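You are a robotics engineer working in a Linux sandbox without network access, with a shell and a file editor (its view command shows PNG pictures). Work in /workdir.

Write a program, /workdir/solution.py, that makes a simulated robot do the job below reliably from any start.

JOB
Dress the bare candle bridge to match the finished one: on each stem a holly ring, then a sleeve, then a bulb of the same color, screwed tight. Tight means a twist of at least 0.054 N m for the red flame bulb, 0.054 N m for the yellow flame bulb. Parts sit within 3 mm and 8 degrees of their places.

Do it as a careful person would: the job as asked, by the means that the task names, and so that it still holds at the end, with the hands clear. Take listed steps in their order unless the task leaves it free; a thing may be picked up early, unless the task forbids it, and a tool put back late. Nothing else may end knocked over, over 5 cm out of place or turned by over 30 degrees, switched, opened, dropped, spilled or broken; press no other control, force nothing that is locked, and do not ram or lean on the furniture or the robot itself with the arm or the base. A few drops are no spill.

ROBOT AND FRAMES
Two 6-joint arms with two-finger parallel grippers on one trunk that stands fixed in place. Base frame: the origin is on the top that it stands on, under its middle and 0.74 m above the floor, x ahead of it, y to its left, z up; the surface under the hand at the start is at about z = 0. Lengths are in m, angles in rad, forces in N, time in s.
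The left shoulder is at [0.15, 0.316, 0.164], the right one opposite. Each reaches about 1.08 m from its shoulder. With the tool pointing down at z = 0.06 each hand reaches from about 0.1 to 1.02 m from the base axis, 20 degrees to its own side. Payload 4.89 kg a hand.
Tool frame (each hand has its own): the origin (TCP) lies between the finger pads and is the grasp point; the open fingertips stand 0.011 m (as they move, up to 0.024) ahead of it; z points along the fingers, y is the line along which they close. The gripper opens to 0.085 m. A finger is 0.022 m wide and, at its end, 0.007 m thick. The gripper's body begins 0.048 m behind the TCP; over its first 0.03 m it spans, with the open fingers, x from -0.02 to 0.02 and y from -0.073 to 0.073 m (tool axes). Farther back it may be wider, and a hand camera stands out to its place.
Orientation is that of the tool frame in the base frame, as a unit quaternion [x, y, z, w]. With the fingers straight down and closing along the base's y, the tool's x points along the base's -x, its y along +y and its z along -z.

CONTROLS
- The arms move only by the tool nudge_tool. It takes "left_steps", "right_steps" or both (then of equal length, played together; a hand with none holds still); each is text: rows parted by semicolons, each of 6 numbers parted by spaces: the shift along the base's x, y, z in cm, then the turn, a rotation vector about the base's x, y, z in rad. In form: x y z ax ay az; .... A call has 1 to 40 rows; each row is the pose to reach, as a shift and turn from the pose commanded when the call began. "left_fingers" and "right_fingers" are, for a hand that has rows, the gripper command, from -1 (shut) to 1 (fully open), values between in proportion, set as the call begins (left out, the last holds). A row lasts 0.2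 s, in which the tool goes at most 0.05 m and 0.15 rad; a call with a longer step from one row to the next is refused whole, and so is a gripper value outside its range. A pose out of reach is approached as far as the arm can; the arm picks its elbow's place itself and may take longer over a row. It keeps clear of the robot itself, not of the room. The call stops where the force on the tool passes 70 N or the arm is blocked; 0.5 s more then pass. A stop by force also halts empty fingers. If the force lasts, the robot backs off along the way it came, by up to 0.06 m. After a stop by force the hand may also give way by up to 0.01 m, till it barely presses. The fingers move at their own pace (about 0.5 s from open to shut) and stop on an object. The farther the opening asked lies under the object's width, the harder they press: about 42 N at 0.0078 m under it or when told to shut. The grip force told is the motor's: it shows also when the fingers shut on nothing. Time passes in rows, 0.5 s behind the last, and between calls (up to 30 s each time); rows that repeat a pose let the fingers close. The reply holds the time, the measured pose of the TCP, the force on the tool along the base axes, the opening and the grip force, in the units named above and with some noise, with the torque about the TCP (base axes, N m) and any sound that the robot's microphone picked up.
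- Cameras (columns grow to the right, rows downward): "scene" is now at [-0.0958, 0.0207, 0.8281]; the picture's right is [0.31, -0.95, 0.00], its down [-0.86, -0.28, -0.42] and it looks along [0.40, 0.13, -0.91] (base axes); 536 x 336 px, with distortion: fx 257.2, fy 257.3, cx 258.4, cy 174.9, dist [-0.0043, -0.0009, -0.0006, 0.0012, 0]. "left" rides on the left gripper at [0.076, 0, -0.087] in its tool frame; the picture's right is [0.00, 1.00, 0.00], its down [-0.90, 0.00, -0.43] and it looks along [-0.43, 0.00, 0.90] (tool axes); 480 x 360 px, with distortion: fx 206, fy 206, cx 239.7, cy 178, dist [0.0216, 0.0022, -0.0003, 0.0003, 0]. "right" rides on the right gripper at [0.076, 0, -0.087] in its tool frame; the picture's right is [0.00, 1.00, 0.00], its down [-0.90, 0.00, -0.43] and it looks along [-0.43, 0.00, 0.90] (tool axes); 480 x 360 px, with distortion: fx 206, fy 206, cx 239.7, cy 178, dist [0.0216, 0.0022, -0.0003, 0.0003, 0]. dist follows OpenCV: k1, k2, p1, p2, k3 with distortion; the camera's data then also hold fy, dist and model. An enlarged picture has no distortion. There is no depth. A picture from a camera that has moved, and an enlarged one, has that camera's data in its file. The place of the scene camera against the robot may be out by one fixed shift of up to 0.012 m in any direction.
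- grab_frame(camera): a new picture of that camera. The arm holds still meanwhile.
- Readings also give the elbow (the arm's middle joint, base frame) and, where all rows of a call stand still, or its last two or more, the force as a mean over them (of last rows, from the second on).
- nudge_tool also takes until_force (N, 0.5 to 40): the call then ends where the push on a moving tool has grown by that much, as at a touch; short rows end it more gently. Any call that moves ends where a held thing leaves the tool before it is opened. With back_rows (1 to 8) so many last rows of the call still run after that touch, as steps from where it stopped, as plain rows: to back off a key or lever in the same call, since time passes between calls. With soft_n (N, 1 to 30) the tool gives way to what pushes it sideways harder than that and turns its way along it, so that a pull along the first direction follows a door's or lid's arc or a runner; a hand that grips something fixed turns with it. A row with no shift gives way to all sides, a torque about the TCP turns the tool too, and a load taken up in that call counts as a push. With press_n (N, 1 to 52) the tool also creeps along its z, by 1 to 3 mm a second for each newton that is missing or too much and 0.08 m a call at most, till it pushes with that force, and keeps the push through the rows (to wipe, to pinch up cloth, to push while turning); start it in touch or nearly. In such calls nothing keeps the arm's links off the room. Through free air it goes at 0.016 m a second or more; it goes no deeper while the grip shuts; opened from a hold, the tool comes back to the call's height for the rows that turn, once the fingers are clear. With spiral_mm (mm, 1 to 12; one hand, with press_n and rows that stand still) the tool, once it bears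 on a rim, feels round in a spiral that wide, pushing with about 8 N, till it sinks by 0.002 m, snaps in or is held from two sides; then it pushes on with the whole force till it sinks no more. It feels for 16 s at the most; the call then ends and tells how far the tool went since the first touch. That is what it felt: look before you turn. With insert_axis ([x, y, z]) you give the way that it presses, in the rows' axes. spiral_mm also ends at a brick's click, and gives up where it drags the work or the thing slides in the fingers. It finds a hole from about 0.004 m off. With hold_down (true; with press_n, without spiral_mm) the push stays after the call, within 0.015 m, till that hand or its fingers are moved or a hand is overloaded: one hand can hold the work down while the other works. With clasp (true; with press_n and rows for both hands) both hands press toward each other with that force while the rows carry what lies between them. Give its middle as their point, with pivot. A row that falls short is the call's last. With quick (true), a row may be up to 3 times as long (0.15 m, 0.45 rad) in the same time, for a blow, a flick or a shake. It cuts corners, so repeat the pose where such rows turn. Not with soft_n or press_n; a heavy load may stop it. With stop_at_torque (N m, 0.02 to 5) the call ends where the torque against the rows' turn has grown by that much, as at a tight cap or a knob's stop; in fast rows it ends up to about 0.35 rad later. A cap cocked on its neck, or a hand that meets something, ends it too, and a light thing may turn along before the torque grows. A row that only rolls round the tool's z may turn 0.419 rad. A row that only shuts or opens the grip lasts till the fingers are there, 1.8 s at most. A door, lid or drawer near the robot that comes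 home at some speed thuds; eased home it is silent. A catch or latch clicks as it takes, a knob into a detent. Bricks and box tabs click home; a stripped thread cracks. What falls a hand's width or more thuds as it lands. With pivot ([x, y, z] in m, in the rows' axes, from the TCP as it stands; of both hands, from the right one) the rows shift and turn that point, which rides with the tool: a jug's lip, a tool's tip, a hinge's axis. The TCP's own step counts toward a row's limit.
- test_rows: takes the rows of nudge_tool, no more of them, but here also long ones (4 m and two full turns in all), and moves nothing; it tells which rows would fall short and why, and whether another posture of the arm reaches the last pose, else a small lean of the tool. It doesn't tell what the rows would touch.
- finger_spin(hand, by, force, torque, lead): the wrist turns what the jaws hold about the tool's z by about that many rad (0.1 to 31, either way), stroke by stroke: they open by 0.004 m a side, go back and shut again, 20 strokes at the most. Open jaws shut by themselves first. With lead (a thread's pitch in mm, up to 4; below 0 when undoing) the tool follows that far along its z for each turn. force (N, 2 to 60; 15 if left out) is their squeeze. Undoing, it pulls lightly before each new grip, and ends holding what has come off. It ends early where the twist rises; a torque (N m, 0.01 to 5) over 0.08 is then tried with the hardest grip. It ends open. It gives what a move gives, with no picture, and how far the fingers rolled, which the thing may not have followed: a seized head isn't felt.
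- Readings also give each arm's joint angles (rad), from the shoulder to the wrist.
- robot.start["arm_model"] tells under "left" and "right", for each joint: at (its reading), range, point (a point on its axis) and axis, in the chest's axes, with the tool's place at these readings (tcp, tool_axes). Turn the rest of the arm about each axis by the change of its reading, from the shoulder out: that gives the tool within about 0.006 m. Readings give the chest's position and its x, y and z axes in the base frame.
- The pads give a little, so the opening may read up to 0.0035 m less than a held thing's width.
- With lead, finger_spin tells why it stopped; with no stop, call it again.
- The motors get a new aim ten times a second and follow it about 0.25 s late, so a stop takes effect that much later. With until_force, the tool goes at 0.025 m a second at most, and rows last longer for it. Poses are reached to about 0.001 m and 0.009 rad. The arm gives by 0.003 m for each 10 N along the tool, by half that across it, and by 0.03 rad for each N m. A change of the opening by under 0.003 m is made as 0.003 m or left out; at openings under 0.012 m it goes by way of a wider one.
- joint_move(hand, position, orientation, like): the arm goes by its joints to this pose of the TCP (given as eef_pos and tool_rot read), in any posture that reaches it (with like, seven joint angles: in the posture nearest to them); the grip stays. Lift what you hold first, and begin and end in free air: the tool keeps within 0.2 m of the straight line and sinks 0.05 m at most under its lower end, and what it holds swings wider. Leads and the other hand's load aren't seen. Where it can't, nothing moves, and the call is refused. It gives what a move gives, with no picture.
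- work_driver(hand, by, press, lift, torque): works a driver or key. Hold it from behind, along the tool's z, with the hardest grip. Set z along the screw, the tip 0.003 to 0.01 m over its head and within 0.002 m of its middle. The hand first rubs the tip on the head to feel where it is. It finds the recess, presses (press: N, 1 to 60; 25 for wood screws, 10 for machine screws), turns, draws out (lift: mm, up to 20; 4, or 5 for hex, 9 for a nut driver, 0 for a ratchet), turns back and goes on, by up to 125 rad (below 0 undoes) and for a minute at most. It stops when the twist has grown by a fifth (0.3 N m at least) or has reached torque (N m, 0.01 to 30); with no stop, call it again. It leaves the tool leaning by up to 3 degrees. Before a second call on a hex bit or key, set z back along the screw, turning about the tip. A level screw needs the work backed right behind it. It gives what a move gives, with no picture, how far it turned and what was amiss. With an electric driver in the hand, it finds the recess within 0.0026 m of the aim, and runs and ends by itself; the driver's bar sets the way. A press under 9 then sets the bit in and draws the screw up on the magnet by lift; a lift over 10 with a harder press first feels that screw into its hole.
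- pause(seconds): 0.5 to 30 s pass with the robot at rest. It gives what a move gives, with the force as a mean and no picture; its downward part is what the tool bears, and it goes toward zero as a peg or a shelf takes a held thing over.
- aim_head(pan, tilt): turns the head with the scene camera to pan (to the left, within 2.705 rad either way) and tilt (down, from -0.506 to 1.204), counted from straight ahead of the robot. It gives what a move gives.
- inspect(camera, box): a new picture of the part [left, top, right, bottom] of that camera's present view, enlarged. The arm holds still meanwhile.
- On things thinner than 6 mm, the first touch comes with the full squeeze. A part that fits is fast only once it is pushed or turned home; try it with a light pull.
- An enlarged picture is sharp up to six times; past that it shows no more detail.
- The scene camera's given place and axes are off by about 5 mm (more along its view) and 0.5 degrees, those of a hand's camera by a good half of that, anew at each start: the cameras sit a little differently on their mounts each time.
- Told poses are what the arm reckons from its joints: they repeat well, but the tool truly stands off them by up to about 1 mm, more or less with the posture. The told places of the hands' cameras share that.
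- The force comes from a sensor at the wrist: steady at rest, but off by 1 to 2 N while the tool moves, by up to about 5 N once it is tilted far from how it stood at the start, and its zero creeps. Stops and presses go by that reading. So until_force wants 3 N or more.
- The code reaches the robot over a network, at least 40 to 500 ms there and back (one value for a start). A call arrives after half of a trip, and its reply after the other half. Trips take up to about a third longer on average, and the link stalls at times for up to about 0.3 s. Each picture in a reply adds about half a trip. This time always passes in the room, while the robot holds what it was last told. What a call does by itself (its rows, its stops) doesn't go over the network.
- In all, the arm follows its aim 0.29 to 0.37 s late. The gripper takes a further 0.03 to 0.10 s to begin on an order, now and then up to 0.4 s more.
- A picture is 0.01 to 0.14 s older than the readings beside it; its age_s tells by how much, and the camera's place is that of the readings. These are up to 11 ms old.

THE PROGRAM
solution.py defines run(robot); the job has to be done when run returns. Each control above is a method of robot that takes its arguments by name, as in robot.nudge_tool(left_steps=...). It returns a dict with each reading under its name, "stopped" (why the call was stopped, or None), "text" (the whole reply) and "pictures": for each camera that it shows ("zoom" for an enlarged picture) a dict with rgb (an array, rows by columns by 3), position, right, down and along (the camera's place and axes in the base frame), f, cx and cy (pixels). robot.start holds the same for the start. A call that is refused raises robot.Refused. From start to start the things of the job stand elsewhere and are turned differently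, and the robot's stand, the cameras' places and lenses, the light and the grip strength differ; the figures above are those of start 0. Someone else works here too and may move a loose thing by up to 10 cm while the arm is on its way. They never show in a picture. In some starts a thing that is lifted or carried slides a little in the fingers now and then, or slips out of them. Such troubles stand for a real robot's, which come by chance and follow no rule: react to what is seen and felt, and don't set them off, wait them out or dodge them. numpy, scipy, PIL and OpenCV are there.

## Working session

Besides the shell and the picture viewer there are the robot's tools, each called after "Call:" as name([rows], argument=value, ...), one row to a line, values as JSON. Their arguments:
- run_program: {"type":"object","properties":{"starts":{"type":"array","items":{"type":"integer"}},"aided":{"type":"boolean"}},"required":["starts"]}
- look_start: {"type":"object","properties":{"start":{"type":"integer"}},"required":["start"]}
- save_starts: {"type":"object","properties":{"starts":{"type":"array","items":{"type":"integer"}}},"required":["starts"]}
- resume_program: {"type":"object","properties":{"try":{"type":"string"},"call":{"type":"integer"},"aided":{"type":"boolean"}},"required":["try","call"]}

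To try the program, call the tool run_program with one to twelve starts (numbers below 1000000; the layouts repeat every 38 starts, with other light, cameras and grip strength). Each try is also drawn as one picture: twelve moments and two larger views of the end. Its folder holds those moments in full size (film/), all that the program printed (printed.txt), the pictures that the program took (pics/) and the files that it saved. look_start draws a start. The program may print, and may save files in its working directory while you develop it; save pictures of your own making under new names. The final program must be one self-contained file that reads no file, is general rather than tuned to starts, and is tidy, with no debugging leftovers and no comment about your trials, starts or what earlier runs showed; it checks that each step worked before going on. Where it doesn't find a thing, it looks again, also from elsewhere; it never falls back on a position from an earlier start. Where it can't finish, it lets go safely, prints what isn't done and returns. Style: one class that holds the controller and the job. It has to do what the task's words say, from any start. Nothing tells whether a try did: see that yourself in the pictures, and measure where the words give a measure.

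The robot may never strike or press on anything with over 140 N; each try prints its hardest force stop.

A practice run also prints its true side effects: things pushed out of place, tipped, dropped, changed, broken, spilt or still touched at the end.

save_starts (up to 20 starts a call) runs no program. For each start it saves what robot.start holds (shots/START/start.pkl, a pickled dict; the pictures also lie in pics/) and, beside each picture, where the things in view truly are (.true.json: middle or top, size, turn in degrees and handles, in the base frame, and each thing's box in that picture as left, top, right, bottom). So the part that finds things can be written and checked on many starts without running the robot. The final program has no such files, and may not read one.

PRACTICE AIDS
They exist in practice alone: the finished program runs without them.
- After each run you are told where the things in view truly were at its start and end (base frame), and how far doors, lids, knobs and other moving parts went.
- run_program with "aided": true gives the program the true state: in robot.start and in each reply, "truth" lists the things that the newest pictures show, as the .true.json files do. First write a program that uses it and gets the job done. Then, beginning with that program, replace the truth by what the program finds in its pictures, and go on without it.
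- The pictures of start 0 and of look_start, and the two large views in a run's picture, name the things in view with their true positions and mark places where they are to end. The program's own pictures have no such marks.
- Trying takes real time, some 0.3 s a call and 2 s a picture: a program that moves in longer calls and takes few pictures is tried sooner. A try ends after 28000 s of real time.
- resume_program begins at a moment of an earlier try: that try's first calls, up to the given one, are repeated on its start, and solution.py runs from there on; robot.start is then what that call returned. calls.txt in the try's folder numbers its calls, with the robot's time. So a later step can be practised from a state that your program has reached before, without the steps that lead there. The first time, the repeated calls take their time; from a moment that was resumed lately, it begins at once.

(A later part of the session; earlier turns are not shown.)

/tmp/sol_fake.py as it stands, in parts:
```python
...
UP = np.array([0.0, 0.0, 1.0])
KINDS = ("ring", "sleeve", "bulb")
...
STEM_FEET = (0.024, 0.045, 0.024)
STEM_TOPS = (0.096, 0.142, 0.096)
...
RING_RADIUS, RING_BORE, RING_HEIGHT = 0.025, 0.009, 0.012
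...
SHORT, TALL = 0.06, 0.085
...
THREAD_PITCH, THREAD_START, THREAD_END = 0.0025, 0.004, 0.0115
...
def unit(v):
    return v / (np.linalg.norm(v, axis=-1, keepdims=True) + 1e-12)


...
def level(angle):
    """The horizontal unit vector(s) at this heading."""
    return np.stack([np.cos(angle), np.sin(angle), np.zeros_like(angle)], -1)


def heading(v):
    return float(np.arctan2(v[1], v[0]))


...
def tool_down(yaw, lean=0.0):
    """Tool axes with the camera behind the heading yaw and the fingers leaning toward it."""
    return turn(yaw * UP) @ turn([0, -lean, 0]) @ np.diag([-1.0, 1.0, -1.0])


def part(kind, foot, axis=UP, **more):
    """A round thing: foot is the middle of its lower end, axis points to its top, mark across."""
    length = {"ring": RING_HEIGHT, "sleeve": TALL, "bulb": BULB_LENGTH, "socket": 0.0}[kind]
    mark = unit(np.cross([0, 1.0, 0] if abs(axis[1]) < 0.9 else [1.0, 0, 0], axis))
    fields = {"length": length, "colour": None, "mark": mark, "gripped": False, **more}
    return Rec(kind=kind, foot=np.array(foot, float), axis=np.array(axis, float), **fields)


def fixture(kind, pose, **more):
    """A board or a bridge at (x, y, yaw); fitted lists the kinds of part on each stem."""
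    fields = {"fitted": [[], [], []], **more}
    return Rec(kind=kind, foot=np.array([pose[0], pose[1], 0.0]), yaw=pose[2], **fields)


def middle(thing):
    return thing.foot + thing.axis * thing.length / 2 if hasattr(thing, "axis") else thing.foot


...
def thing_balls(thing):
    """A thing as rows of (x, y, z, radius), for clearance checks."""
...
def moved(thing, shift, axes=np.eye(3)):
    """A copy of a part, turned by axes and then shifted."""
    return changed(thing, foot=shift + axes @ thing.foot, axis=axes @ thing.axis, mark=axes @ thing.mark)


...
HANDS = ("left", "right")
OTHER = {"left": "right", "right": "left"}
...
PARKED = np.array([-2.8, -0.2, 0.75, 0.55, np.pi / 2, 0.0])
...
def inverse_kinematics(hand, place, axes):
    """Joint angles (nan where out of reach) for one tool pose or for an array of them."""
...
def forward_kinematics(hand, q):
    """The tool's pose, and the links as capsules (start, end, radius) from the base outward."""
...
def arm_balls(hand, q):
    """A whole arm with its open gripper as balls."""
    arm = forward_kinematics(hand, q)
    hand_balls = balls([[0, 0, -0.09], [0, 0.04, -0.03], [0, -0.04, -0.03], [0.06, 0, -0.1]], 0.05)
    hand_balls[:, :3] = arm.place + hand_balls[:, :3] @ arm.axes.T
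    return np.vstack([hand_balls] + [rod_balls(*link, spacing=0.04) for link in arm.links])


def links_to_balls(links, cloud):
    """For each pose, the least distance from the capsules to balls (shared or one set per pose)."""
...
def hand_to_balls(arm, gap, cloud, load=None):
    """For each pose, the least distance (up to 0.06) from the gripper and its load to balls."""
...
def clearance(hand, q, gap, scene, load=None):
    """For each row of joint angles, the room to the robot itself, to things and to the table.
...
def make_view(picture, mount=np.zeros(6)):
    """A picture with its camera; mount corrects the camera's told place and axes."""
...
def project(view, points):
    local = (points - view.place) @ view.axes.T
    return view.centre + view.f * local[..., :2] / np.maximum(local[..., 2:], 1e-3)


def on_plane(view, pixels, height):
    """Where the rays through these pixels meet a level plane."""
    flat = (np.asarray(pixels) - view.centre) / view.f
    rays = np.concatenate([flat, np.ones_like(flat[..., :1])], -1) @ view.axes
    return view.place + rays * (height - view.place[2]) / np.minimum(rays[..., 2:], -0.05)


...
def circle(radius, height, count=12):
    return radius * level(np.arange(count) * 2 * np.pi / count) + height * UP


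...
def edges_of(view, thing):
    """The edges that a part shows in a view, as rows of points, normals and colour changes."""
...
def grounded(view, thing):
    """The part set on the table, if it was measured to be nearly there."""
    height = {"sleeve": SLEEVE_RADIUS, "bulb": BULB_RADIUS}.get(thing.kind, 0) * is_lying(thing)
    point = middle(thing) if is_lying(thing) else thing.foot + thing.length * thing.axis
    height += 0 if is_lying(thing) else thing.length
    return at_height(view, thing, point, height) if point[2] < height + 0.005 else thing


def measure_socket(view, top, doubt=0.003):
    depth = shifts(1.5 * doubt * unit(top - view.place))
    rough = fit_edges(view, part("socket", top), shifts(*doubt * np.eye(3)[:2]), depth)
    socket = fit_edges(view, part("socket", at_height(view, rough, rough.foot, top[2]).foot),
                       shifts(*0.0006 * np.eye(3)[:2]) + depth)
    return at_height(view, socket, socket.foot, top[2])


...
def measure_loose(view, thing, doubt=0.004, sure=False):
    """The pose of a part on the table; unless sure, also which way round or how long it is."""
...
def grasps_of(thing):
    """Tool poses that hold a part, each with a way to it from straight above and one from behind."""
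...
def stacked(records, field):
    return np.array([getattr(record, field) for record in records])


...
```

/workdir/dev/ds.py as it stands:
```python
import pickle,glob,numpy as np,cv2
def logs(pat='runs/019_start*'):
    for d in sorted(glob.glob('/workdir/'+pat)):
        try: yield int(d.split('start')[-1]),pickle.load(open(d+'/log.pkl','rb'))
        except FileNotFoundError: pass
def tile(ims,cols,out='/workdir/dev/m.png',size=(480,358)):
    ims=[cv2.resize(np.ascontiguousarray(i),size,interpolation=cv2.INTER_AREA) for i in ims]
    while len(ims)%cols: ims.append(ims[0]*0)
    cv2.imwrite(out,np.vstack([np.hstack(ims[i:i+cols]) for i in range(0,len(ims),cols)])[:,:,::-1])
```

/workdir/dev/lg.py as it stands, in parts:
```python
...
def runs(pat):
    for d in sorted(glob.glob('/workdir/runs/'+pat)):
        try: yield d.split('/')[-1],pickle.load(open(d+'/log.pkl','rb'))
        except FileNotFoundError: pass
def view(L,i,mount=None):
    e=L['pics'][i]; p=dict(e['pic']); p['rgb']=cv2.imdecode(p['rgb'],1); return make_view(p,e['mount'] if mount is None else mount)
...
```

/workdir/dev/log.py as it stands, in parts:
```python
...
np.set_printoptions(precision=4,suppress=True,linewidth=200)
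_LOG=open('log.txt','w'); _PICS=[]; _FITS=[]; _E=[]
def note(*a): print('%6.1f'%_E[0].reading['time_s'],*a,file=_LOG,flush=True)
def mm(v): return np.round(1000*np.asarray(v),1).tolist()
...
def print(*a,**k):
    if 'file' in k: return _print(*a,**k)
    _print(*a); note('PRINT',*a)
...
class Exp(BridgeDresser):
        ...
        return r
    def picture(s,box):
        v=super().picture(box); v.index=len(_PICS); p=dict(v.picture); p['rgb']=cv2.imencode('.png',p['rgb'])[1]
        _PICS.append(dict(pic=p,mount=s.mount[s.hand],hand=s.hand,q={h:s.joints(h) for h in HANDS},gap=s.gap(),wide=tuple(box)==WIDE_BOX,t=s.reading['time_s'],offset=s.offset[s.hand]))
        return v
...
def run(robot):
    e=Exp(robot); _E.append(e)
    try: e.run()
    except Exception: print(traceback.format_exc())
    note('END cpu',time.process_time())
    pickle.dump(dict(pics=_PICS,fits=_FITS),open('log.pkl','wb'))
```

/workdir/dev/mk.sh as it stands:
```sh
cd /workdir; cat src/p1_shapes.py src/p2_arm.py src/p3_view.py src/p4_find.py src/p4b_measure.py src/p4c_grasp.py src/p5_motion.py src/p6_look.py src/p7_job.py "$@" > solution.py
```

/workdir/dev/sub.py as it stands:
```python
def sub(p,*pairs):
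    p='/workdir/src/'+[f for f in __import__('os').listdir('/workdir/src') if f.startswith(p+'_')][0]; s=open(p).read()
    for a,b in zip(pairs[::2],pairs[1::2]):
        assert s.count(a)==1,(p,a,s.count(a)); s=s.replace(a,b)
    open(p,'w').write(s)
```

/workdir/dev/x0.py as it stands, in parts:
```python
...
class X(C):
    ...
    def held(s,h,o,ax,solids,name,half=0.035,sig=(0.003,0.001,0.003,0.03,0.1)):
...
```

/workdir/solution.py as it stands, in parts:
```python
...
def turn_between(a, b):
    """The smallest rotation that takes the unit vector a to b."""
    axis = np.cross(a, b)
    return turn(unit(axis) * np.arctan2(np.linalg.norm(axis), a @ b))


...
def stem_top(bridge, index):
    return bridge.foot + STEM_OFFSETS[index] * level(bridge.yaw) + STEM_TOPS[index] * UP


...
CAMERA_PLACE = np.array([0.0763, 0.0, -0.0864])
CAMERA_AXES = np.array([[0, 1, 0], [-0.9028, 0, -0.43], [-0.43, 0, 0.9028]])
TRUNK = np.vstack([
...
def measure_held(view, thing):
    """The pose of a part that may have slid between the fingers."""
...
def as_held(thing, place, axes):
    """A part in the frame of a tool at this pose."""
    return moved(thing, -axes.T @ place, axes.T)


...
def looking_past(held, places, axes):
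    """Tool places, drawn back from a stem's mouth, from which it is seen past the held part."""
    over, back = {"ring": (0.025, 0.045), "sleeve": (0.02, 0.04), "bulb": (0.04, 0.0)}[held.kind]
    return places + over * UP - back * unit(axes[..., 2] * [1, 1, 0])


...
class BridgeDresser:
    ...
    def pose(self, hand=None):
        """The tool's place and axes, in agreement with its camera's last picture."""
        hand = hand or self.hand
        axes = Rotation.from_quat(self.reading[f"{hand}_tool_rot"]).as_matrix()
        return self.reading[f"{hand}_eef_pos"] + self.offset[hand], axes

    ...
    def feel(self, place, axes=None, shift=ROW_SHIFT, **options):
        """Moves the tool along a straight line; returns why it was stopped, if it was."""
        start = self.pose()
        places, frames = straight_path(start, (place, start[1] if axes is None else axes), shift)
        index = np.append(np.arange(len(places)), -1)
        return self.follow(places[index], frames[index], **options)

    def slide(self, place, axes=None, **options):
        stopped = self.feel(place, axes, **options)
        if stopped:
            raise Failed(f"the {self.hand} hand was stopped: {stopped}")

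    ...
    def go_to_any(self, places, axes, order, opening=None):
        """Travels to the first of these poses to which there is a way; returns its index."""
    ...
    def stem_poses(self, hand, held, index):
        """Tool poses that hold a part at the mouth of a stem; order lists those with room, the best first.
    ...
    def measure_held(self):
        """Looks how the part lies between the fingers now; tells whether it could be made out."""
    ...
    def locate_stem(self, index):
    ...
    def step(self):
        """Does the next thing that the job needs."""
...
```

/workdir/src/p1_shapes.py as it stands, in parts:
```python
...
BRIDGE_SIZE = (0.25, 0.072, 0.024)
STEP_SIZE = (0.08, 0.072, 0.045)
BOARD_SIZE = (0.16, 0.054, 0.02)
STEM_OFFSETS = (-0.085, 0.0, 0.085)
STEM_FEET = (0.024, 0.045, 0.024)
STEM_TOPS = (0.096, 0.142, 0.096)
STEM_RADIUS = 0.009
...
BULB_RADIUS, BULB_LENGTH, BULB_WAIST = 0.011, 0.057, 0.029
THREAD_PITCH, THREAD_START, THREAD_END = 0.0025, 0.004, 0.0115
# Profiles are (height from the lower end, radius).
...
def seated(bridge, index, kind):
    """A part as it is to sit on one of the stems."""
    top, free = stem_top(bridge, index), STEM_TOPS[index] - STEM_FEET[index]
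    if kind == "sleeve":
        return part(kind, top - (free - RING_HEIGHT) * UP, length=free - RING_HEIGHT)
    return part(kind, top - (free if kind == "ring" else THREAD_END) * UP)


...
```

```bash
cd /workdir && sed -n 188,194p runs/022_start2/log.txt | cut -c1-420; grep -A16 "sleeve does not" runs/022_start1/log.txt | cut -c1-200;  python3 dev/lg.py 022_start1 66 67 68 69 73 74 75 76
```

```text
 752.9 #256 examine right ('bulb', 'red', 0.057, [242.7, -266.5, 11.0], [0.28, -0.96, 0.0])
 756.3   fit examine bulb pic 85 score 0.85 at [241.5, -266.3, 11.7] dfoot [-0.3, 0.0, 0.5] daxis 0.5 z 0.007
 756.3 #259 roll_aside right ('bulb', 'red', 0.057, [241.5, -266.3, 11.0], [0.29, -0.96, 0.01])
 766.0   #262 roll_aside p [239.8, -266.9, 44.7] F [-0.3, -0.8, 1.4] Tz 0.01 gap 0.0 stopped in row 8 (right hand): the force on the tool changed by as much as was asked; the commanded pose now lies on the row's lin
 767.6   #263 roll_aside p [237.9, -267.6, 45.3] F [-0.6, -0.2, 2.4] Tz -0.01 gap 0.0 right hand out of reach, approached as far as the arm can: row 3 (row 3: the arm would meet the robot's body; short by 0.005 m and
 767.6 PRINT Trying again: a pose was out of reach.
 767.6 #263 examine right ('bulb', 'red', 0.057, [241.5, -266.3, 11.0], [0.29, -0.96, 0.01])
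 378.8 PRINT Trying again: the sleeve does not go onto its stem.
 378.8 #201 slip_on left 1
 378.8 #201 enter left 1
 381.7   fit measure_held sleeve pic 75 score 0.88 at [276.9, -12.6, 204.8] dfoot [3.1, -0.8, 2.9] daxis 3.5 z 0.998
 381.7   fit measure_held sleeve pic 75 score 0.88 at [276.9, -12.6, 204.8] dfoot [0.0, -0.0, 0.0] daxis 1.8 z 0.998
 381.7   fit locate_stem socket pic 76 score 0.61 at [239.8, -20.5, 142.0] dfoot [-0.1, 0.0, 0.0] daxis 0.0 z 1.000
 385.9   #206 enter p [242.5, -19.7, 225.0] F [1.0, 0.5, 0.8] Tz 0.05 gap 0.0233
 388.6   #207 enter p [242.9, -19.9, 210.4] F [1.0, 0.2, 1.1] Tz 0.04 gap 0.0233
 388.6   depth 11.1
 392.6   #208 slip_on p [241.5, -20.2, 145.1] F [-0.1, 0.2, 2.5] Tz 0.06 gap 0.0228
 394.7   #209 slip_on p [241.4, -20.0, 135.3] F [0.3, 0.3, 1.1] Tz 0.07 gap 0.0228 stopped in row 8 (left hand): the force on the tool changed by as much as was asked; the commanded pose now lies on t
 396.5   #210 set_fingers p [241.4, -20.1, 135.3] F [0.7, 0.1, 1.1] Tz 0.04 gap 0.0329
 397.9   fit slip_on sleeve pic 77 score 0.85 at [239.4, -20.2, 98.8] dfoot [-0.1, 0.3, -0.7] daxis 0.4 z 1.000
 397.9 #212 examine left ('bulb', 'red', 0.057, [274.3, -179.5, 11.0], [0.34, 0.94, -0.0])
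 402.2   fit examine bulb pic 79 score 0.83 at [274.2, -177.8, 8.8] dfoot [-0.5, 0.9, -2.1] daxis 0.7 z -0.001
 402.2 #215 pick left ('bulb', 'red', 0.057, [274.2, -177.8, 11.0], [0.34, 0.94, -0.0])
 409.7   fit pick bulb pic 80 score 0.83 at [274.3, -177.6, 10.0] dfoot [0.1, 0.1, -0.5] daxis 0.9 z -0.018
```

View /workdir/dev/m.png

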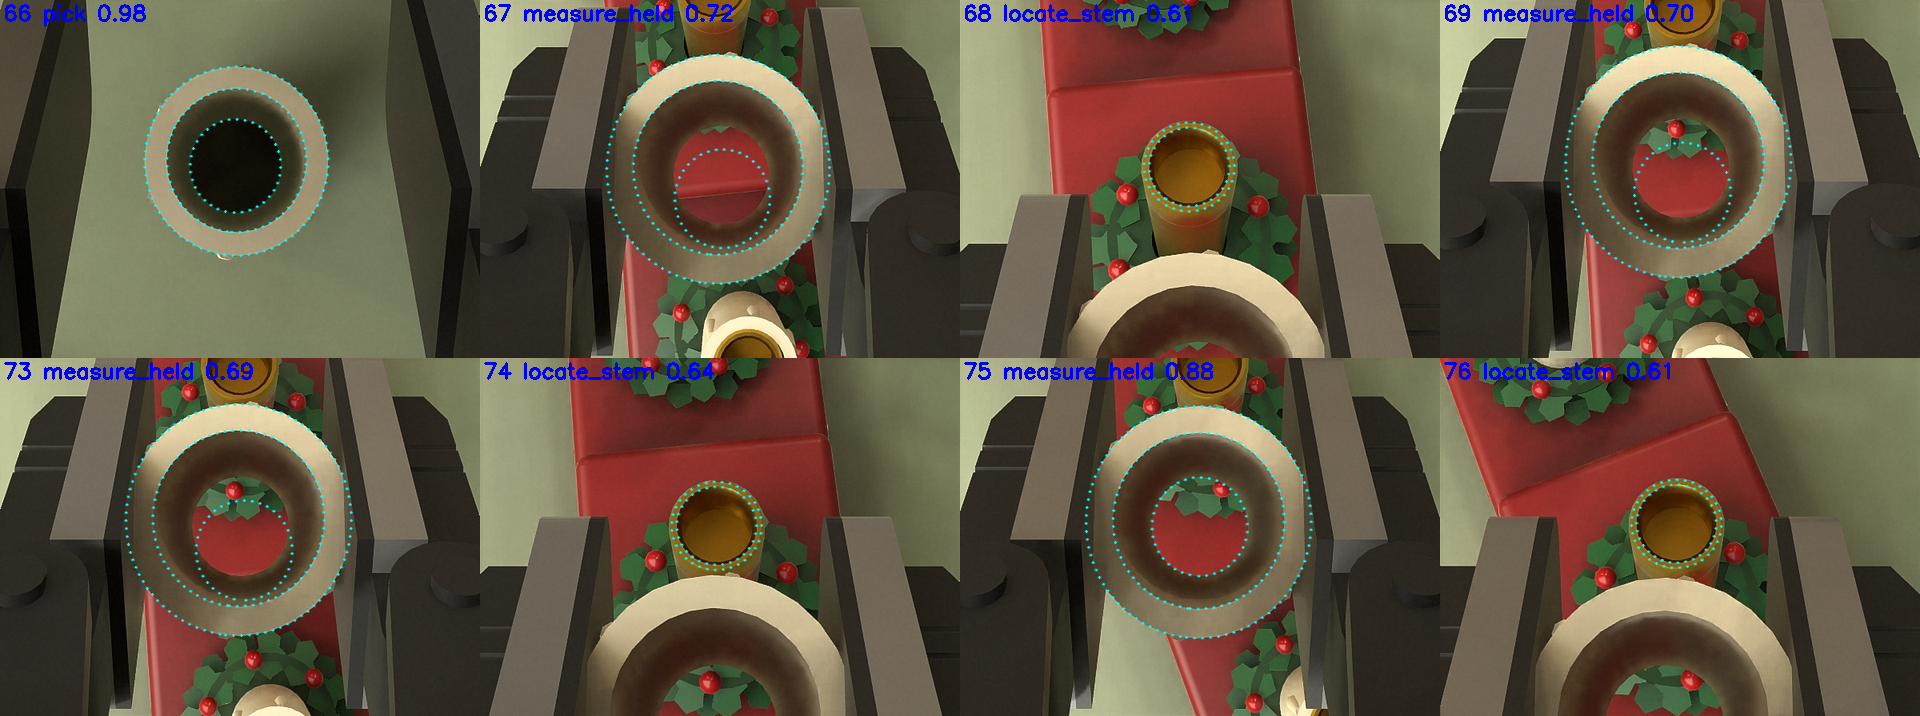

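```bash
cd /workdir && sed -n 192p runs/022_start2/log.txt | cut -c100-; cat > dev/t32.py <<'EOF'
import sys; sys.argv=['x']
exec(open('/workdir/dev/lg.py').read())
bulb=part('bulb',np.array([241.5,-266.3,11.0])/1000-0.0285*unit(np.array([0.29,-0.96,0])),unit(np.array([0.29,-0.96,0])))
bare=fixture('bridge',[0.258,-0.137,np.radians(172)],fitted=[KINDS]*3); holder=fixture('board',[0.269,-0.321,np.radians(-114)])
sc=Rec(things=np.vstack([thing_balls(bare),thing_balls(holder)]),other_arm=arm_balls('left',PARKED),wall=0.74)
way=unit(np.cross(UP,bulb.axis))*-1; print(way)
for side in(1,-1):
  for s in(0,0.007,0.014,0.028):
    p=middle(bulb)+s*way+0.035*UP; R=tool_down(heading(side*way))
    q=inverse_kinematics('right',p,R); print(side,s,q,clearance('right',q[None],0.0,sc)*1000)
    arm=forward_kinematics('right',q[None]); t=np.linspace(0,1,9)[:,None]
    for j,(a,b,r) in enumerate(arm.links[:3]):
        c=np.c_[a+t*(b-a),np.full(9,r)]; print('   ',j,[round(1000*links_to_balls([l],c)[0]) for l in arm.links[4:]],round(1000*hand_to_balls(arm,0,c)[0]))
G=grasps_of(bulb)
for hand in HANDS:
  sc.other_arm=arm_balls(OTHER[hand],PARKED)
  for gap in(0.0315,0.0275):
    r=clearance(hand,inverse_kinematics(hand,stacked(G,'place'),stacked(G,'axes')),gap,sc)*1000
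    for i in np.argsort(-r[:,:2].min(1))[:10:2]: print(hand,gap,i,G[i].use,G[i].width,G[i].opening,r[i])
EOF
python3 dev/t32.py
```

```text
t of reach, approached as far as the arm can: row 3 (row 3: the arm would meet the robot's body; short by 0.005 m and
[-0.9573 -0.2892  0.    ]
1 0 [ 0.1041 -0.5124  2.763   2.2505  1.5708  2.9524] [[-1000. -1000. -1000.]]
    0 [42, 40, 84, 136] 60
    1 [60, 55, 44, 98] 60
    2 [41, 54, 37, 107] 60
1 0.007 [ 0.0972 -0.5521  2.7749  2.2228  1.5708  2.9454] [[-1000. -1000. -1000.]]
    0 [37, 35, 81, 130] 60
    1 [56, 50, 40, 90] 60
    2 [41, 49, 33, 100] 60
1 0.014 [ 0.0897 -0.5942  2.7862  2.192   1.5708  2.9379] [[-1000. -1000. -1000.]]
    0 [32, 30, 78, 123] 60
    1 [51, 46, 36, 82] 60
    2 [41, 45, 29, 92] 60
1 0.028 [ 0.0726 -0.6869  2.8069  2.12    1.5708  2.9208] [[-1000. -1000. -1000.]]
    0 [23, 21, 73, 111] 60
    1 [43, 38, 30, 66] 47
    2 [41, 37, 22, 76] 57
-1 0 [ 0.1041 -0.5124  2.763   2.2505  1.5708 -0.1892] [[ 2.7157  6.8431 22.219 ]]
    0 [42, 40, 84, 136] 60
    1 [60, 55, 44, 98] 35
    2 [41, 54, 37, 107] 46
-1 0.007 [ 0.0972 -0.5521  2.7749  2.2228  1.5708 -0.1962] [[-1.3291 11.1617 22.219 ]]
    0 [37, 35, 81, 130] 60
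    1 [56, 50, 40, 90] 28
    2 [41, 49, 33, 100] 38
-1 0.014 [ 0.0897 -0.5942  2.7862  2.192   1.5708 -0.2037] [[-8.1436 16.1877 22.219 ]]
    0 [32, 30, 78, 123] 60
    1 [51, 46, 36, 82] 20
    2 [41, 45, 29, 92] 30
-1 0.028 [ 0.0726 -0.6869  2.8069  2.12    1.5708 -0.2208] [[-23.9961  26.4483  22.219 ]]
    0 [23, 21, 73, 111] 60
    1 [43, 38, 30, 66] 4
    2 [41, 37, 22, 76] 15
left 0.0315 96 0 0.0215 0.041499999999999995 [20.     -1.6192  1.8719]
left 0.0315 98 0 0.0215 0.041499999999999995 [20.     -1.6685  1.8219]
left 0.0315 100 0 0.0215 0.041499999999999995 [20.     -1.8309  1.9068]
left 0.0315 102 0 0.0215 0.041499999999999995 [20.     -2.9451  1.9259]
left 0.0315 65 0 0.0215 0.0315 [20.     -3.2306  1.8719]
left 0.0275 96 0 0.0215 0.041499999999999995 [20.     -0.2463  1.5532]
left 0.0275 98 0 0.0215 0.041499999999999995 [20.     -0.2812  1.5269]
left 0.0275 100 0 0.0215 0.041499999999999995 [20.     -1.4775  1.5716]
left 0.0275 102 0 0.0215 0.041499999999999995 [20.     -2.9451  1.5816]
left 0.0275 65 0 0.0215 0.0315 [20.     -3.2306  1.5532]
right 0.0315 99 0 0.0215 0.041499999999999995 [ 6.5848 -1.6685  1.8219]
right 0.0315 45 0 0.0215 0.041499999999999995 [-1.8062 -1.6063  1.8569]
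right 0.0315 12 0 0.0215 0.0315 [20.     -3.1908  1.8569]
right 0.0315 65 0 0.0215 0.0315 [20.     -3.2306  1.8719]
right 0.0315 68 0 0.0215 0.0315 [10.2365 -4.6471  1.9068]
right 0.0275 99 0 0.0215 0.041499999999999995 [ 6.5848 -0.2812  1.5269]
right 0.0275 45 0 0.0215 0.041499999999999995 [-1.8062 -0.2371  1.5453]
right 0.0275 12 0 0.0215 0.0315 [20.     -3.1908  1.5453]
right 0.0275 65 0 0.0215 0.0315 [20.     -3.2306  1.5532]
right 0.0275 68 0 0.0215 0.0315 [10.2365 -4.4639  1.5716]
```

```bash
cd /workdir && python3 - <<'EOF'
exec(open('/workdir/dev/sub.py').read())
sub('p2','CAMERA_AXES = np.array([[0, 1, 0], [-0.9028, 0, -0.43], [-0.43, 0, 0.9028]])','CAMERA_AXES = unit(np.array([[0, 1, 0], [-0.9028, 0, -0.43], [-0.43, 0, 0.9028]]))')
s=open('dev/log.py').read()
s=s.replace("_FITS=[];","_FITS=[]; _STATES={};")
s=s.replace("    def picture(s,box):","""    def step(s):
        _STATES[s.n]=pickle.dumps({k:v for k,v in vars(s).items() if k not in('robot','reading','views')})
        return super().step()
    def picture(s,box):""")
s=s.replace("dict(pics=_PICS,fits=_FITS)","dict(pics=_PICS,fits=_FITS,states=_STATES)")
s=s.replace("""    e=Exp(robot); _E.append(e)
    try: e.run()""","""    e=Exp(robot); _E.append(e)
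    try:
        if 'STATES' in globals():
            t=min(STATES,key=lambda t:abs(t-robot.start['time_s'])); vars(e).update(pickle.loads(STATES[t]))
            if 'pictures' in STATES_EXTRA: robot.start['pictures']={**robot.start.get('pictures',{}),**{h:dict(STATES_EXTRA['pictures'][h],rgb=np.zeros((360,480,3),'u1')) for h in HANDS}}
        globals().get('experiment',Exp.run)(e)""")
open('dev/log.py','w').write(s)
open('dev/rs.py','w').write('''# python3 dev/rs.py extra.py RUN:CALL ...  -> solution.py with embedded states
import sys,os,re
args=sys.argv[1:]; sys.argv=['x']
exec(open('/workdir/dev/lg.py').read())
S={}
for a in args[1:]:
    r,n=a.split(':'); n=int(n); (_,L),=runs(r)
    t=float(next(l for l in open(f'/workdir/runs/{r}/calls.txt') if l.split()[0]==str(n)).split()[1])
    if 'states' in L: S[t]=L['states'][n]
    else:
        f=next(f for f in L['fits'] if f['fn']=='measure_held' and L['pics'][f['pic']]['t']>t); e=L['pics'][f['pic']]; v=view(L,f['pic'])
        g=next(g for g in L['fits'] if g['who']=='locate_stem' and g['pic']>f['pic'])
        txt=[l for l in open(f'/workdir/runs/{r}/log.txt')]
        idx=int(next(l for l in txt if f'#{n} stand_in' in l).split()[-1])
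        yaw=[float(re.search(r'\\] (-?[\\d.]+) ',l).group(1)) for l in txt if '  bare [' in l and float(l.split()[0])<t][-1]
        b=fixture('bridge',[0,0,yaw],fitted=[['ring','sleeve'] for _ in range(3)]); b.foot=g['before']['foot']-stem_top(b,idx)
        S[t]=pickle.dumps(dict(hand=e['hand'],mount={h:e['mount'] for h in HANDS},offset={h:e['offset'] for h in HANDS},bare=b,held=as_held(Rec(**f['before']),v.tool_place,v.tool_axes),outdated=False,index=idx,wall=0.64))
st=pickle.load(open('/workdir/shots/%d/start.pkl'%(int(r.split('start')[1])%38),'rb'))
X=dict(pictures={h:{k:float(st['pictures'][h][k]) for k in('f','cx','cy')} for h in HANDS})
os.system('sh /workdir/dev/mk.sh /workdir/dev/log.py')
open('/workdir/solution.py','a').write('\\nSTATES=%r\\nSTATES_EXTRA=%r\\n'%(S,X)+(open(args[0]).read() if args[0]!='-' else ''))
''')
open('dev/x20.py','w').write('''
def experiment(s):
    poses=s.stem_poses(s.hand,s.held,s.index)
    s.go_to_any(looking_past(s.held,poses.places,poses.axes),poses.axes,poses.order)
    for off in(-1,-1.5,-0.5,-2,0,-2.5,0.5,-3,1,1.5,2):
        h0=s.held.foot; s.measure_held(); t0=stem_top(s.bare,s.index)
        top,axes=s.locate_stem(s.index),s.pose()[1]
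        axes=turn_between(axes@s.held.axis,UP)@axes; u=unit(axes[:,2]*[1,1,0])
        mouth=top-axes@s.held.foot+off/1000*u
        s.slide(mouth+0.008*UP,axes,shift=0.02); s.slide(mouth+0.0025*UP,axes,shift=0.003); e0=s.pose()[0]-mouth; F0=np.array(s.reading[s.hand+'_wrist_force'])
        t=s.feel(mouth-0.002*UP,axes,shift=0.0006,until_force=3); e1=s.pose()[0]-mouth; F=np.array(s.reading[s.hand+'_wrist_force'])-F0
        t2=s.feel(mouth+0.008*UP,axes,shift=0.002,until_force=6)
        print(off,'T' if t else '-','depth %.1f'%(-1000*e1[2]),'err %.1f %.1f'%(1000*e0@u,1000*e1@u),'F %.1f %.1f'%(F@u,F[2]),'pull' if t2 else '','held',mm(s.held.foot-h0),'stem %.1f'%(1000*(top-t0)@u),'lean %.2f'%axes[2,2])
        if t2: break
        s.slide(looking_past(s.held,mouth,axes),axes)
''')
EOF
python3 dev/rs.py dev/x20.py 022_start22:196 022_start15:277 022_start35:209 022_start3:246; ls -la solution.py
```

```text
-rw-r--r-- 1 agent agent 98222 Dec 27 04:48 solution.py
```

Call:
resume_program(try="022_start22", call=196)

```text
start 22: the program ran to its end; ended at 516 s after 79 calls; force stops 0; side effects: bridge bulb is still touched; picture: runs/023_start22/film.png
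truly, at the start (base frame, m): bare candle bridge middle [0.424, -0.199, 0.071], turned 85.0 degrees; holly ring middle [0.265, 0.219, 0.006], turned 109.0 degrees; short candle sleeve middle [0.289, 0.069, 0.03], turned 147.0 degrees; holly ring middle [0.389, -0.024, 0.006], turned -107.0 degrees; tall candle sleeve middle [0.329, -0.089, 0.043], turned -17.0 degrees; holly ring middle [0.175, 0.147, 0.006], turned 139.0 degrees; short candle sleeve middle [0.362, 0.25, 0.04], turned -30.0 degrees; red flame bulb middle [0.278, -0.23, 0.011], turned 167.0 degrees; red flame bulb middle [0.191, -0.031, 0.011], turned -135.0 degrees; finished candle bridge middle [0.61, -0.08, 0.093], turned -90.0 degrees; peg board middle [0.386, 0.201, 0.013], turned -65.0 degrees; bulb holder middle [0.31, -0.34, 0.01], turned -90.0 degrees
truly, at the end (base frame, m): bare candle bridge middle [0.424, -0.199, 0.071], turned 85.0 degrees; holly ring middle [0.432, -0.115, 0.03], turned -86.0 degrees; short candle sleeve middle [0.416, -0.284, 0.066], turned 40.0 degrees; holly ring middle [0.424, -0.199, 0.05], turned -105.0 degrees; tall candle sleeve middle [0.424, -0.2, 0.099], turned -3.0 degrees; holly ring middle [0.417, -0.284, 0.03], turned 50.0 degrees; short candle sleeve middle [0.432, -0.115, 0.066], turned 75.0 degrees; red flame bulb middle [0.417, -0.28, 0.164], turned -105.0 degrees; red flame bulb middle [0.191, -0.031, 0.011], turned -135.0 degrees; bulb holder middle [0.31, -0.34, 0.01], turned -90.0 degrees; finished candle bridge middle [0.61, -0.08, 0.093], turned -90.0 degrees
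-1 - depth 2.1 err -0.0 -0.2 F -0.1 0.1  held [0.8, 0.4, 0.2] stem -0.3 lean -0.10
-1.5 T depth 1.5 err 0.0 -0.4 F -0.8 -1.0  held [0.1, -0.1, -0.5] stem 0.1 lean -0.09
-0.5 T depth -0.4 err -0.4 0.2 F -0.9 0.9  held [-0.1, -0.0, -0.2] stem -0.0 lean -0.08
-2 - depth 2.5 err 0.2 0.3 F -0.3 -1.1  held [0.1, 0.1, -0.1] stem -0.0 lean -0.09
0 T depth -0.7 err 0.2 -0.2 F -0.7 0.6  held [-0.1, -0.1, -0.1] stem 0.1 lean -0.08
-2.5 T depth 1.7 err 0.4 -0.2 F 0.8 1.4  held [0.2, 0.0, 0.2] stem -0.2 lean -0.09
0.5 T depth -1.0 err -0.2 -0.4 F -0.9 0.3  held [0.0, -0.0, 0.2] stem 0.1 lean -0.10
-3 T depth 2.1 err -0.1 0.2 F 0.4 -0.1  held [-0.1, -0.0, -0.0] stem -0.1 lean -0.09
1 T depth -1.3 err -0.4 -0.8 F -0.8 0.8  held [-0.0, -0.0, 0.5] stem -0.1 lean -0.11
1.5 T depth -1.5 err -0.0 -0.4 F -0.5 1.2  held [-0.0, 0.1, 0.1] stem 0.1 lean -0.11
2 T depth -1.6 err 0.1 0.1 F -0.2 0.7  held [0.0, -0.0, 0.1] stem -0.1 lean -0.11
```

Call:
resume_program(try="022_start35", call=209)

```text
start 35: the program ran to its end; ended at 520 s after 56 calls; force stops 0; side effects: bridge bulb is still touched; picture: runs/024_start35/film.png
truly, at the start (base frame, m): bare candle bridge middle [0.301, 0.033, 0.071], turned -87.0 degrees; holly ring middle [0.285, 0.427, 0.006], turned 24.0 degrees; short candle sleeve middle [0.38, -0.043, 0.03], turned -37.0 degrees; holly ring middle [0.344, 0.252, 0.006], turned -100.0 degrees; tall candle sleeve middle [0.408, 0.148, 0.012], turned 162.0 degrees; holly ring middle [0.487, 0.012, 0.006], turned 156.0 degrees; short candle sleeve middle [0.197, 0.192, 0.03], turned -86.0 degrees; red flame bulb middle [0.462, 0.047, 0.011], turned 82.0 degrees; yellow flame bulb middle [0.193, -0.215, 0.011], turned 49.0 degrees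; red flame bulb middle [0.223, -0.414, 0.011], turned -169.0 degrees; peg board middle [0.431, 0.279, 0.013], turned -87.0 degrees; finished candle bridge middle [0.61, 0.02, 0.093], turned -90.0 degrees; bulb holder middle [0.31, -0.24, 0.01], turned -90.0 degrees
truly, at the end (base frame, m): bare candle bridge middle [0.301, 0.032, 0.071], turned -87.0 degrees; holly ring middle [0.305, -0.052, 0.03], turned -67.0 degrees; short candle sleeve middle [0.297, 0.117, 0.066], turned -67.0 degrees; holly ring middle [0.297, 0.117, 0.03], turned -26.0 degrees; tall candle sleeve middle [0.301, 0.033, 0.099], turned 9.0 degrees; holly ring middle [0.301, 0.033, 0.05], turned 140.0 degrees; short candle sleeve middle [0.305, -0.052, 0.066], turned -56.0 degrees; red flame bulb middle [0.305, -0.053, 0.12], turned -120.0 degrees; red flame bulb middle [0.223, -0.414, 0.011], turned -169.0 degrees; bulb holder middle [0.31, -0.24, 0.01], turned -90.0 degrees; finished candle bridge middle [0.61, 0.02, 0.093], turned -90.0 degrees; peg board middle [0.431, 0.279, 0.013], turned -87.0 degrees
-1 T depth 1.3 err -0.2 -0.7 F -0.5 0.0  held [0.8, 1.3, 0.8] stem 0.6 lean -0.25
-1.5 T depth 1.2 err -0.5 -0.0 F -0.4 0.3  held [-0.1, -0.0, -0.0] stem -0.0 lean -0.25
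-0.5 T depth 1.1 err 0.2 -0.7 F -0.2 -0.2  held [-0.2, 0.0, 0.1] stem 0.1 lean -0.25
-2 - depth 1.9 err 0.1 0.1 F 0.1 0.1  held [0.1, -0.0, -0.4] stem -0.2 lean -0.24
0 T depth 1.8 err 0.4 -1.4 F 0.1 -0.6  held [-0.0, -0.0, -0.0] stem 0.1 lean -0.24
-2.5 - depth 1.8 err 0.1 0.1 F 1.4 -0.1  held [0.0, 0.2, -0.2] stem 0.1 lean -0.24
0.5 T depth -1.4 err 0.1 -0.3 F -0.6 0.4  held [-0.0, -0.0, 0.6] stem -0.1 lean -0.25
-3 T depth 2.7 err -0.1 0.7 F -0.1 0.3 pull held [-0.2, -0.0, 0.2] stem -0.1 lean -0.25
```

```bash
cd /workdir && python3 - <<'EOF'
exec(open('/workdir/dev/sub.py').read())
sub('p1','STEP_SIZE = (0.08, 0.072, 0.045)','STEP_SIZE = (0.08, 0.072, 0.044)','STEM_FEET = (0.024, 0.045, 0.024)','STEM_FEET = (0.024, 0.044, 0.024)',
'STEM_TOPS = (0.096, 0.142, 0.096)','STEM_TOPS = (0.097, 0.142, 0.097)',
'THREAD_PITCH, THREAD_START, THREAD_END = 0.0025, 0.004, 0.0115','THREAD_START, THREAD_END, THREAD_ANGLE = 0.006, 0.0125, 6 * np.pi',
'''    top, free = stem_top(bridge, index), STEM_TOPS[index] - STEM_FEET[index]
    if kind == "sleeve":
        return part(kind, top - (free - RING_HEIGHT) * UP, length=free - RING_HEIGHT)
    return part(kind, top - (free if kind == "ring" else THREAD_END) * UP)
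''','''    top = stem_top(bridge, index)
    foot = np.array([*top[:2], STEM_FEET[index]])
    if kind == "sleeve":
        return part(kind, foot + RING_HEIGHT * UP, length=(SHORT, TALL, SHORT)[index])
    return part(kind, foot if kind == "ring" else top - THREAD_END * UP)
''')
EOF
cat > dev/t33.py <<'EOF'
import sys; sys.argv=['x']
exec(open('/workdir/dev/lg.py').read())
MOUNT_DOUBT = np.array([0.003, 0.003, 0.006, 0.005, 0.005, 0.005])
def calib(L,hand,tops):
    S=[]
    for f in L['fits']:
        if f['who']=='calibrate' and L['pics'][f['pic']]['hand']==hand and f['after']['score']>0.35:
            v=view(L,f['pic']); S.append((v.picture,f['before']['foot'],project(v,f['after']['foot'])))
    mid=np.mean([b for _,b,_ in S if b[2]>0.12],0); side=[b for _,b,_ in S if b[2]<0.12][0]; yaw=heading(side-mid)
    def mis(x):
        e=[x[:6]/MOUNT_DOUBT]
        for p,b,px in S:
            k=np.round((b-mid)@level(yaw)/0.085); h=tops[int(k==0)]
            e.append((on_plane(make_view(p,x[:6]),px,h)[:2]-x[6:8]-0.085*k*level(x[8])[:2])/0.0003)
        return np.concatenate(e)
    r=least_squares(mis,least_squares(mis,[0]*6+[*mid[:2],yaw],loss='soft_l1').x,loss='cauchy')
    return r.x[:6],r.cost
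out={}
for n,L in runs('022*'):
    for hand in HANDS:
        R=[calib(L,hand,(t,0.142)) for t in(0.095,0.096,0.097,0.098,0.099)]
        out[n,hand]=R[2][0]
        print(n,hand,[round(c,1) for _,c in R],(1000*(R[2][0]-R[1][0])).round(1))
pickle.dump(out,open('/tmp/mounts.pkl','wb'))
EOF
python3 dev/t33.py
```

```text
022_start0 left [np.float64(3.1), np.float64(3.1), np.float64(3.2), np.float64(3.3), np.float64(3.4)] [-0.   0.3 -1.   0.1 -0.1 -0. ]
022_start0 right [np.float64(1.4), np.float64(1.3), np.float64(1.3), np.float64(1.3), np.float64(1.4)] [-0.   0.3 -1.   0.1 -0.  -0. ]
022_start1 left [np.float64(1.5), np.float64(1.5), np.float64(1.5), np.float64(1.5), np.float64(1.5)] [ 0.   0.3 -0.9 -0.1  0.1  0. ]
022_start1 right [np.float64(1.1), np.float64(1.0), np.float64(0.9), np.float64(0.8), np.float64(0.7)] [ 0.   0.3 -1.   0.   0.   0. ]
022_start15 left [np.float64(3.0), np.float64(2.8), np.float64(2.7), np.float64(2.6), np.float64(2.5)] [ 0.   0.3 -1.  -0.   0.1  0. ]
022_start15 right [np.float64(1.9), np.float64(2.0), np.float64(2.1), np.float64(2.2), np.float64(2.3)] [-0.   0.3 -1.  -0.  -0.  -0. ]
022_start2 left [np.float64(2.1), np.float64(1.9), np.float64(1.8), np.float64(1.6), np.float64(1.5)] [ 0.   0.3 -1.   0.   0.  -0. ]
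022_start2 right [np.float64(1.5), np.float64(1.5), np.float64(1.6), np.float64(1.7), np.float64(1.8)] [ 0.   0.3 -1.   0.   0.1 -0. ]
022_start22 left [np.float64(2.5), np.float64(2.5), np.float64(2.4), np.float64(2.4), np.float64(2.4)] [ 0.   0.3 -1.   0.1  0.   0. ]
022_start22 right [np.float64(1.5), np.float64(1.4), np.float64(1.3), np.float64(1.3), np.float64(1.3)] [-0.   0.3 -0.9 -0.  -0.1 -0. ]
022_start23 left [np.float64(1.4), np.float64(1.4), np.float64(1.5), np.float64(1.5), np.float64(1.6)] [-0.   0.3 -1.   0.1 -0.  -0. ]
022_start23 right [np.float64(0.8), np.float64(0.9), np.float64(1.0), np.float64(1.1), np.float64(1.3)] [ 0.   0.3 -1.   0.   0.   0. ]
022_start3 left [np.float64(2.8), np.float64(2.8), np.float64(2.8), np.float64(2.8), np.float64(2.9)] [ 0.   0.3 -1.   0.1  0.1  0. ]
022_start3 right [np.float64(2.2), np.float64(2.4), np.float64(2.5), np.float64(2.7), np.float64(2.8)] [ 0.   0.3 -1.   0.   0.   0. ]
022_start35 left [np.float64(2.2), np.float64(2.1), np.float64(2.0), np.float64(1.9), np.float64(1.9)] [ 0.   0.3 -1.   0.1  0.   0. ]
022_start35 right [np.float64(1.8), np.float64(1.7), np.float64(1.6), np.float64(1.5), np.float64(1.5)] [-0.1  0.3 -0.9 -0.  -0.2 -0. ]
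```

```bash
cd /workdir && cat > dev/t34.py <<'EOF'
import sys; sys.argv=['x']
exec(open('/workdir/dev/lg.py').read())
M=pickle.load(open('/tmp/mounts.pkl','rb')); R=lambda d:Rec(**{'gripped':False,**d}); rows=[]
for n,L in runs('022*'):
    F=L['fits']
    for k,f in enumerate(F):
        if f['who']=='pick' and f['after']['kind']=='bulb' and k+3<len(F) and F[k+1]['who']=='measure_held':
            g=F[k+1]; j=k+1
            while F[j+1]['who']=='measure_held': j+=1
            h=F[j+1]
            if h['who']!='locate_stem' or h['after']['score']<0.35: continue
            m=M[n,L['pics'][f['pic']]['hand']]
            v0=view(L,f['pic']); v=view(L,f['pic'],m)
            old=grounded(v0,R(f['after'])); raw=measure_loose(v,old,0.002,sure=True); new=grounded(v,raw)
            w=view(L,g['pic'],m); b=R(g['before'])
            # the grasp is placed relative to the estimate, so the held estimate stays but the true offset shows
            d_pick=v.tool_axes.T@(middle(new)-middle(old))
            b2=moved(b,w.tool_axes@d_pick); s=b2
            for _ in range(2): s=measure_held(w,s)
            u=unit(w.tool_axes[:,2]*[1,1,0]); A=np.array([u,UP])*1000
            top=h['before']['foot']+(0.001*UP if h['before']['foot'][2]<0.12 else 0)
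            so=measure_socket(view(L,h['pic'],m),top)
            a=R(F[j]['after'])
            row=np.r_[1000*(middle(raw)[2]-0.011),A@(b2.foot-b.foot),A@(s.foot-b2.foot),A@(middle(s)-middle(b2)),A@(s.foot-a.foot),A@(so.foot-h['after']['foot']),A@((so.foot-s.foot)-(h['after']['foot']-a.foot))]
            rows.append(row); print(n[9:],b.colour[0],'%.2f'%w.tool_axes[2,2],'%.2f'%s.score,' '.join('%5.1f'%x for x in row))
print('rawz | pick | fit-pick foot | fit-pick mid | foot new-old | socket | command'); print(np.median(rows,0).round(1))
EOF
python3 dev/t34.py
```

```text
0 r -0.36 0.82  -2.1   0.0  -0.2  -0.5   1.0  -1.2   1.0  -0.9   0.5  -1.1   1.0  -0.2   0.5
0 r -0.37 0.84  -0.6   0.0  -0.3  -0.2   1.4  -0.8   1.4  -0.8   0.5  -1.1   1.0  -0.2   0.5
0 y -0.37 0.81   0.6   0.0  -0.3  -1.2   2.1  -1.7   2.1  -0.9   0.6  -0.7   0.0   0.2  -0.6
1 r -0.37 0.81  -0.3   0.0  -0.3   0.9   0.4   0.9   0.4  -0.9   0.5  -1.1   1.0  -0.2   0.5
1 y -0.38 0.87   0.3   0.0  -0.3  -1.9   1.8  -2.3   1.8  -0.9   0.6  -0.7   0.0   0.2  -0.6
1 r -0.38 0.86  -0.1   0.0  -0.3  -0.4   1.4  -1.0   1.4  -0.9   0.5  -1.1   1.0  -0.2   0.5
15 r -0.36 0.91  -1.3   0.0  -0.3  -0.6   1.4  -1.4   1.4  -0.9   0.5  -1.1   1.0  -0.2   0.5
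15 r -0.06 0.85  -3.8   0.0  -0.3  -0.2   1.3  -1.4   1.3  -1.1   0.4  -1.5   1.0  -0.4   0.6
15 r -0.06 0.89  -3.8   0.0  -0.3   0.1   0.9  -1.0   0.9  -1.0   0.3  -1.5   1.0  -0.5   0.7
15 y -0.36 0.88  -0.7   0.0  -0.3  -2.7   2.0  -3.2   2.0  -0.9   0.5  -0.7   0.0   0.2  -0.5
15 y -0.37 0.84   0.1   0.0  -0.3  -0.8   2.3  -1.6   2.3  -1.0   0.9  -0.7   0.0   0.4  -0.9
2 r -0.37 0.91  -0.4   0.0  -0.3  -0.7   1.5  -1.3   1.4  -0.9   0.5  -1.1   1.0  -0.2   0.5
2 y -0.38 0.81   0.7   0.0  -0.3  -0.9   1.9  -1.4   1.9  -1.0   0.7  -0.7   0.0   0.3  -0.7
22 r -0.08 0.74  -2.2   0.0  -0.2  -0.8   1.3  -1.4   1.3  -1.0   0.3  -1.5   1.0  -0.4   0.7
22 r -0.07 0.68  -1.7   0.0  -0.2  -0.6   1.7  -0.1   1.7  -1.0   0.2  -1.5   1.0  -0.5   0.8
22 r -0.38 0.77  -0.7   0.0  -0.3  -1.3   0.6  -1.4   0.6  -0.9   0.7  -1.0   1.0  -0.1   0.3
22 y -0.24 0.80   1.5   0.0  -0.3  -0.7   1.6  -0.9   1.6  -1.0   0.4  -0.7   0.0   0.2  -0.4
23 r -0.37 0.88   0.5   0.0  -0.3  -0.9   1.7  -1.4   1.7  -1.0   0.8  -1.1   1.0  -0.1   0.2
23 y -0.37 0.85   0.8   0.0  -0.3  -0.9   1.6  -1.3   1.6  -0.9   0.5  -0.7   0.0   0.2  -0.5
23 r -0.38 0.92  -0.1   0.0  -0.3  -1.3   1.6  -1.6   1.6  -0.9   0.5  -1.0   1.0  -0.2   0.5
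3 y -0.38 0.81   0.5   0.0  -0.3  -0.4   1.3  -0.7   1.3  -0.9   0.5  -0.7   0.0   0.2  -0.5
3 r -0.21 0.68  -2.8   0.0  -0.3   0.8   0.3   1.6   0.3  -1.0   0.4  -1.3   1.0  -0.3   0.6
3 r -0.37 0.85  -1.3   0.0  -0.3   0.1  -0.8  -0.8  -0.8  -0.9   0.5  -1.1   1.0  -0.2   0.5
35 r -0.22 0.94  -1.9   0.0  -0.3   0.2   1.0  -0.8   0.9  -0.9   0.3  -1.3   1.0  -0.3   0.7
35 r -0.35 0.87  -2.5   0.0  -0.3  -0.4   1.1  -1.6   1.0  -0.9   0.5  -1.1   1.0  -0.2   0.5
rawz | pick | fit-pick foot | fit-pick mid | foot new-old | socket | command
[-0.6  0.  -0.3 -0.6  1.4 -1.3  1.4 -0.9  0.5 -1.1  1.  -0.2  0.5]
```

```bash
cd /workdir && cat > dev/t35.py <<'EOF'
import sys; sys.argv=['x']
exec(open('/workdir/dev/lg.py').read())
M=pickle.load(open('/tmp/mounts.pkl','rb')); R=lambda d:Rec(**{'gripped':False,**d}); ims=[]
def big(v,t,c,half=(70,140),k=4):
    im=cv2.resize(v.rgb,None,fx=k,fy=k,interpolation=cv2.INTER_CUBIC)
    for p in project(v,edges_of(v,t)[0]): cv2.circle(im,tuple(int(round(((a+0.5)*k-0.5)*8)) for a in p),10,(0,255,255),-1,cv2.LINE_AA,3)
    c=project(v,c)*k; return cv2.getRectSubPix(im,(2*half[0]*k-60,2*half[1]*k),tuple(c))
for n,pic in(('022_start35',77),('022_start22',74)):
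    (_,L),=runs(n); F=L['fits']; k=next(i for i,f in enumerate(F) if f['pic']==pic); f,g=F[k-1],F[k]
    m=M[n,L['pics'][pic]['hand']]; v=view(L,f['pic'],m); w=view(L,pic,m)
    old=grounded(view(L,f['pic']),R(f['after'])); new=grounded(v,measure_loose(v,old,0.002,sure=True))
    b=moved(R(g['before']),w.tool_axes@v.tool_axes.T@(middle(new)-middle(old)))
    ims+=[big(v,new,middle(new)),big(w,b,middle(b))]
cv2.imwrite('/workdir/dev/m.png',np.hstack(ims)[...,::-1])
EOF
python3 dev/t35.py
```

```text
(no output)
```

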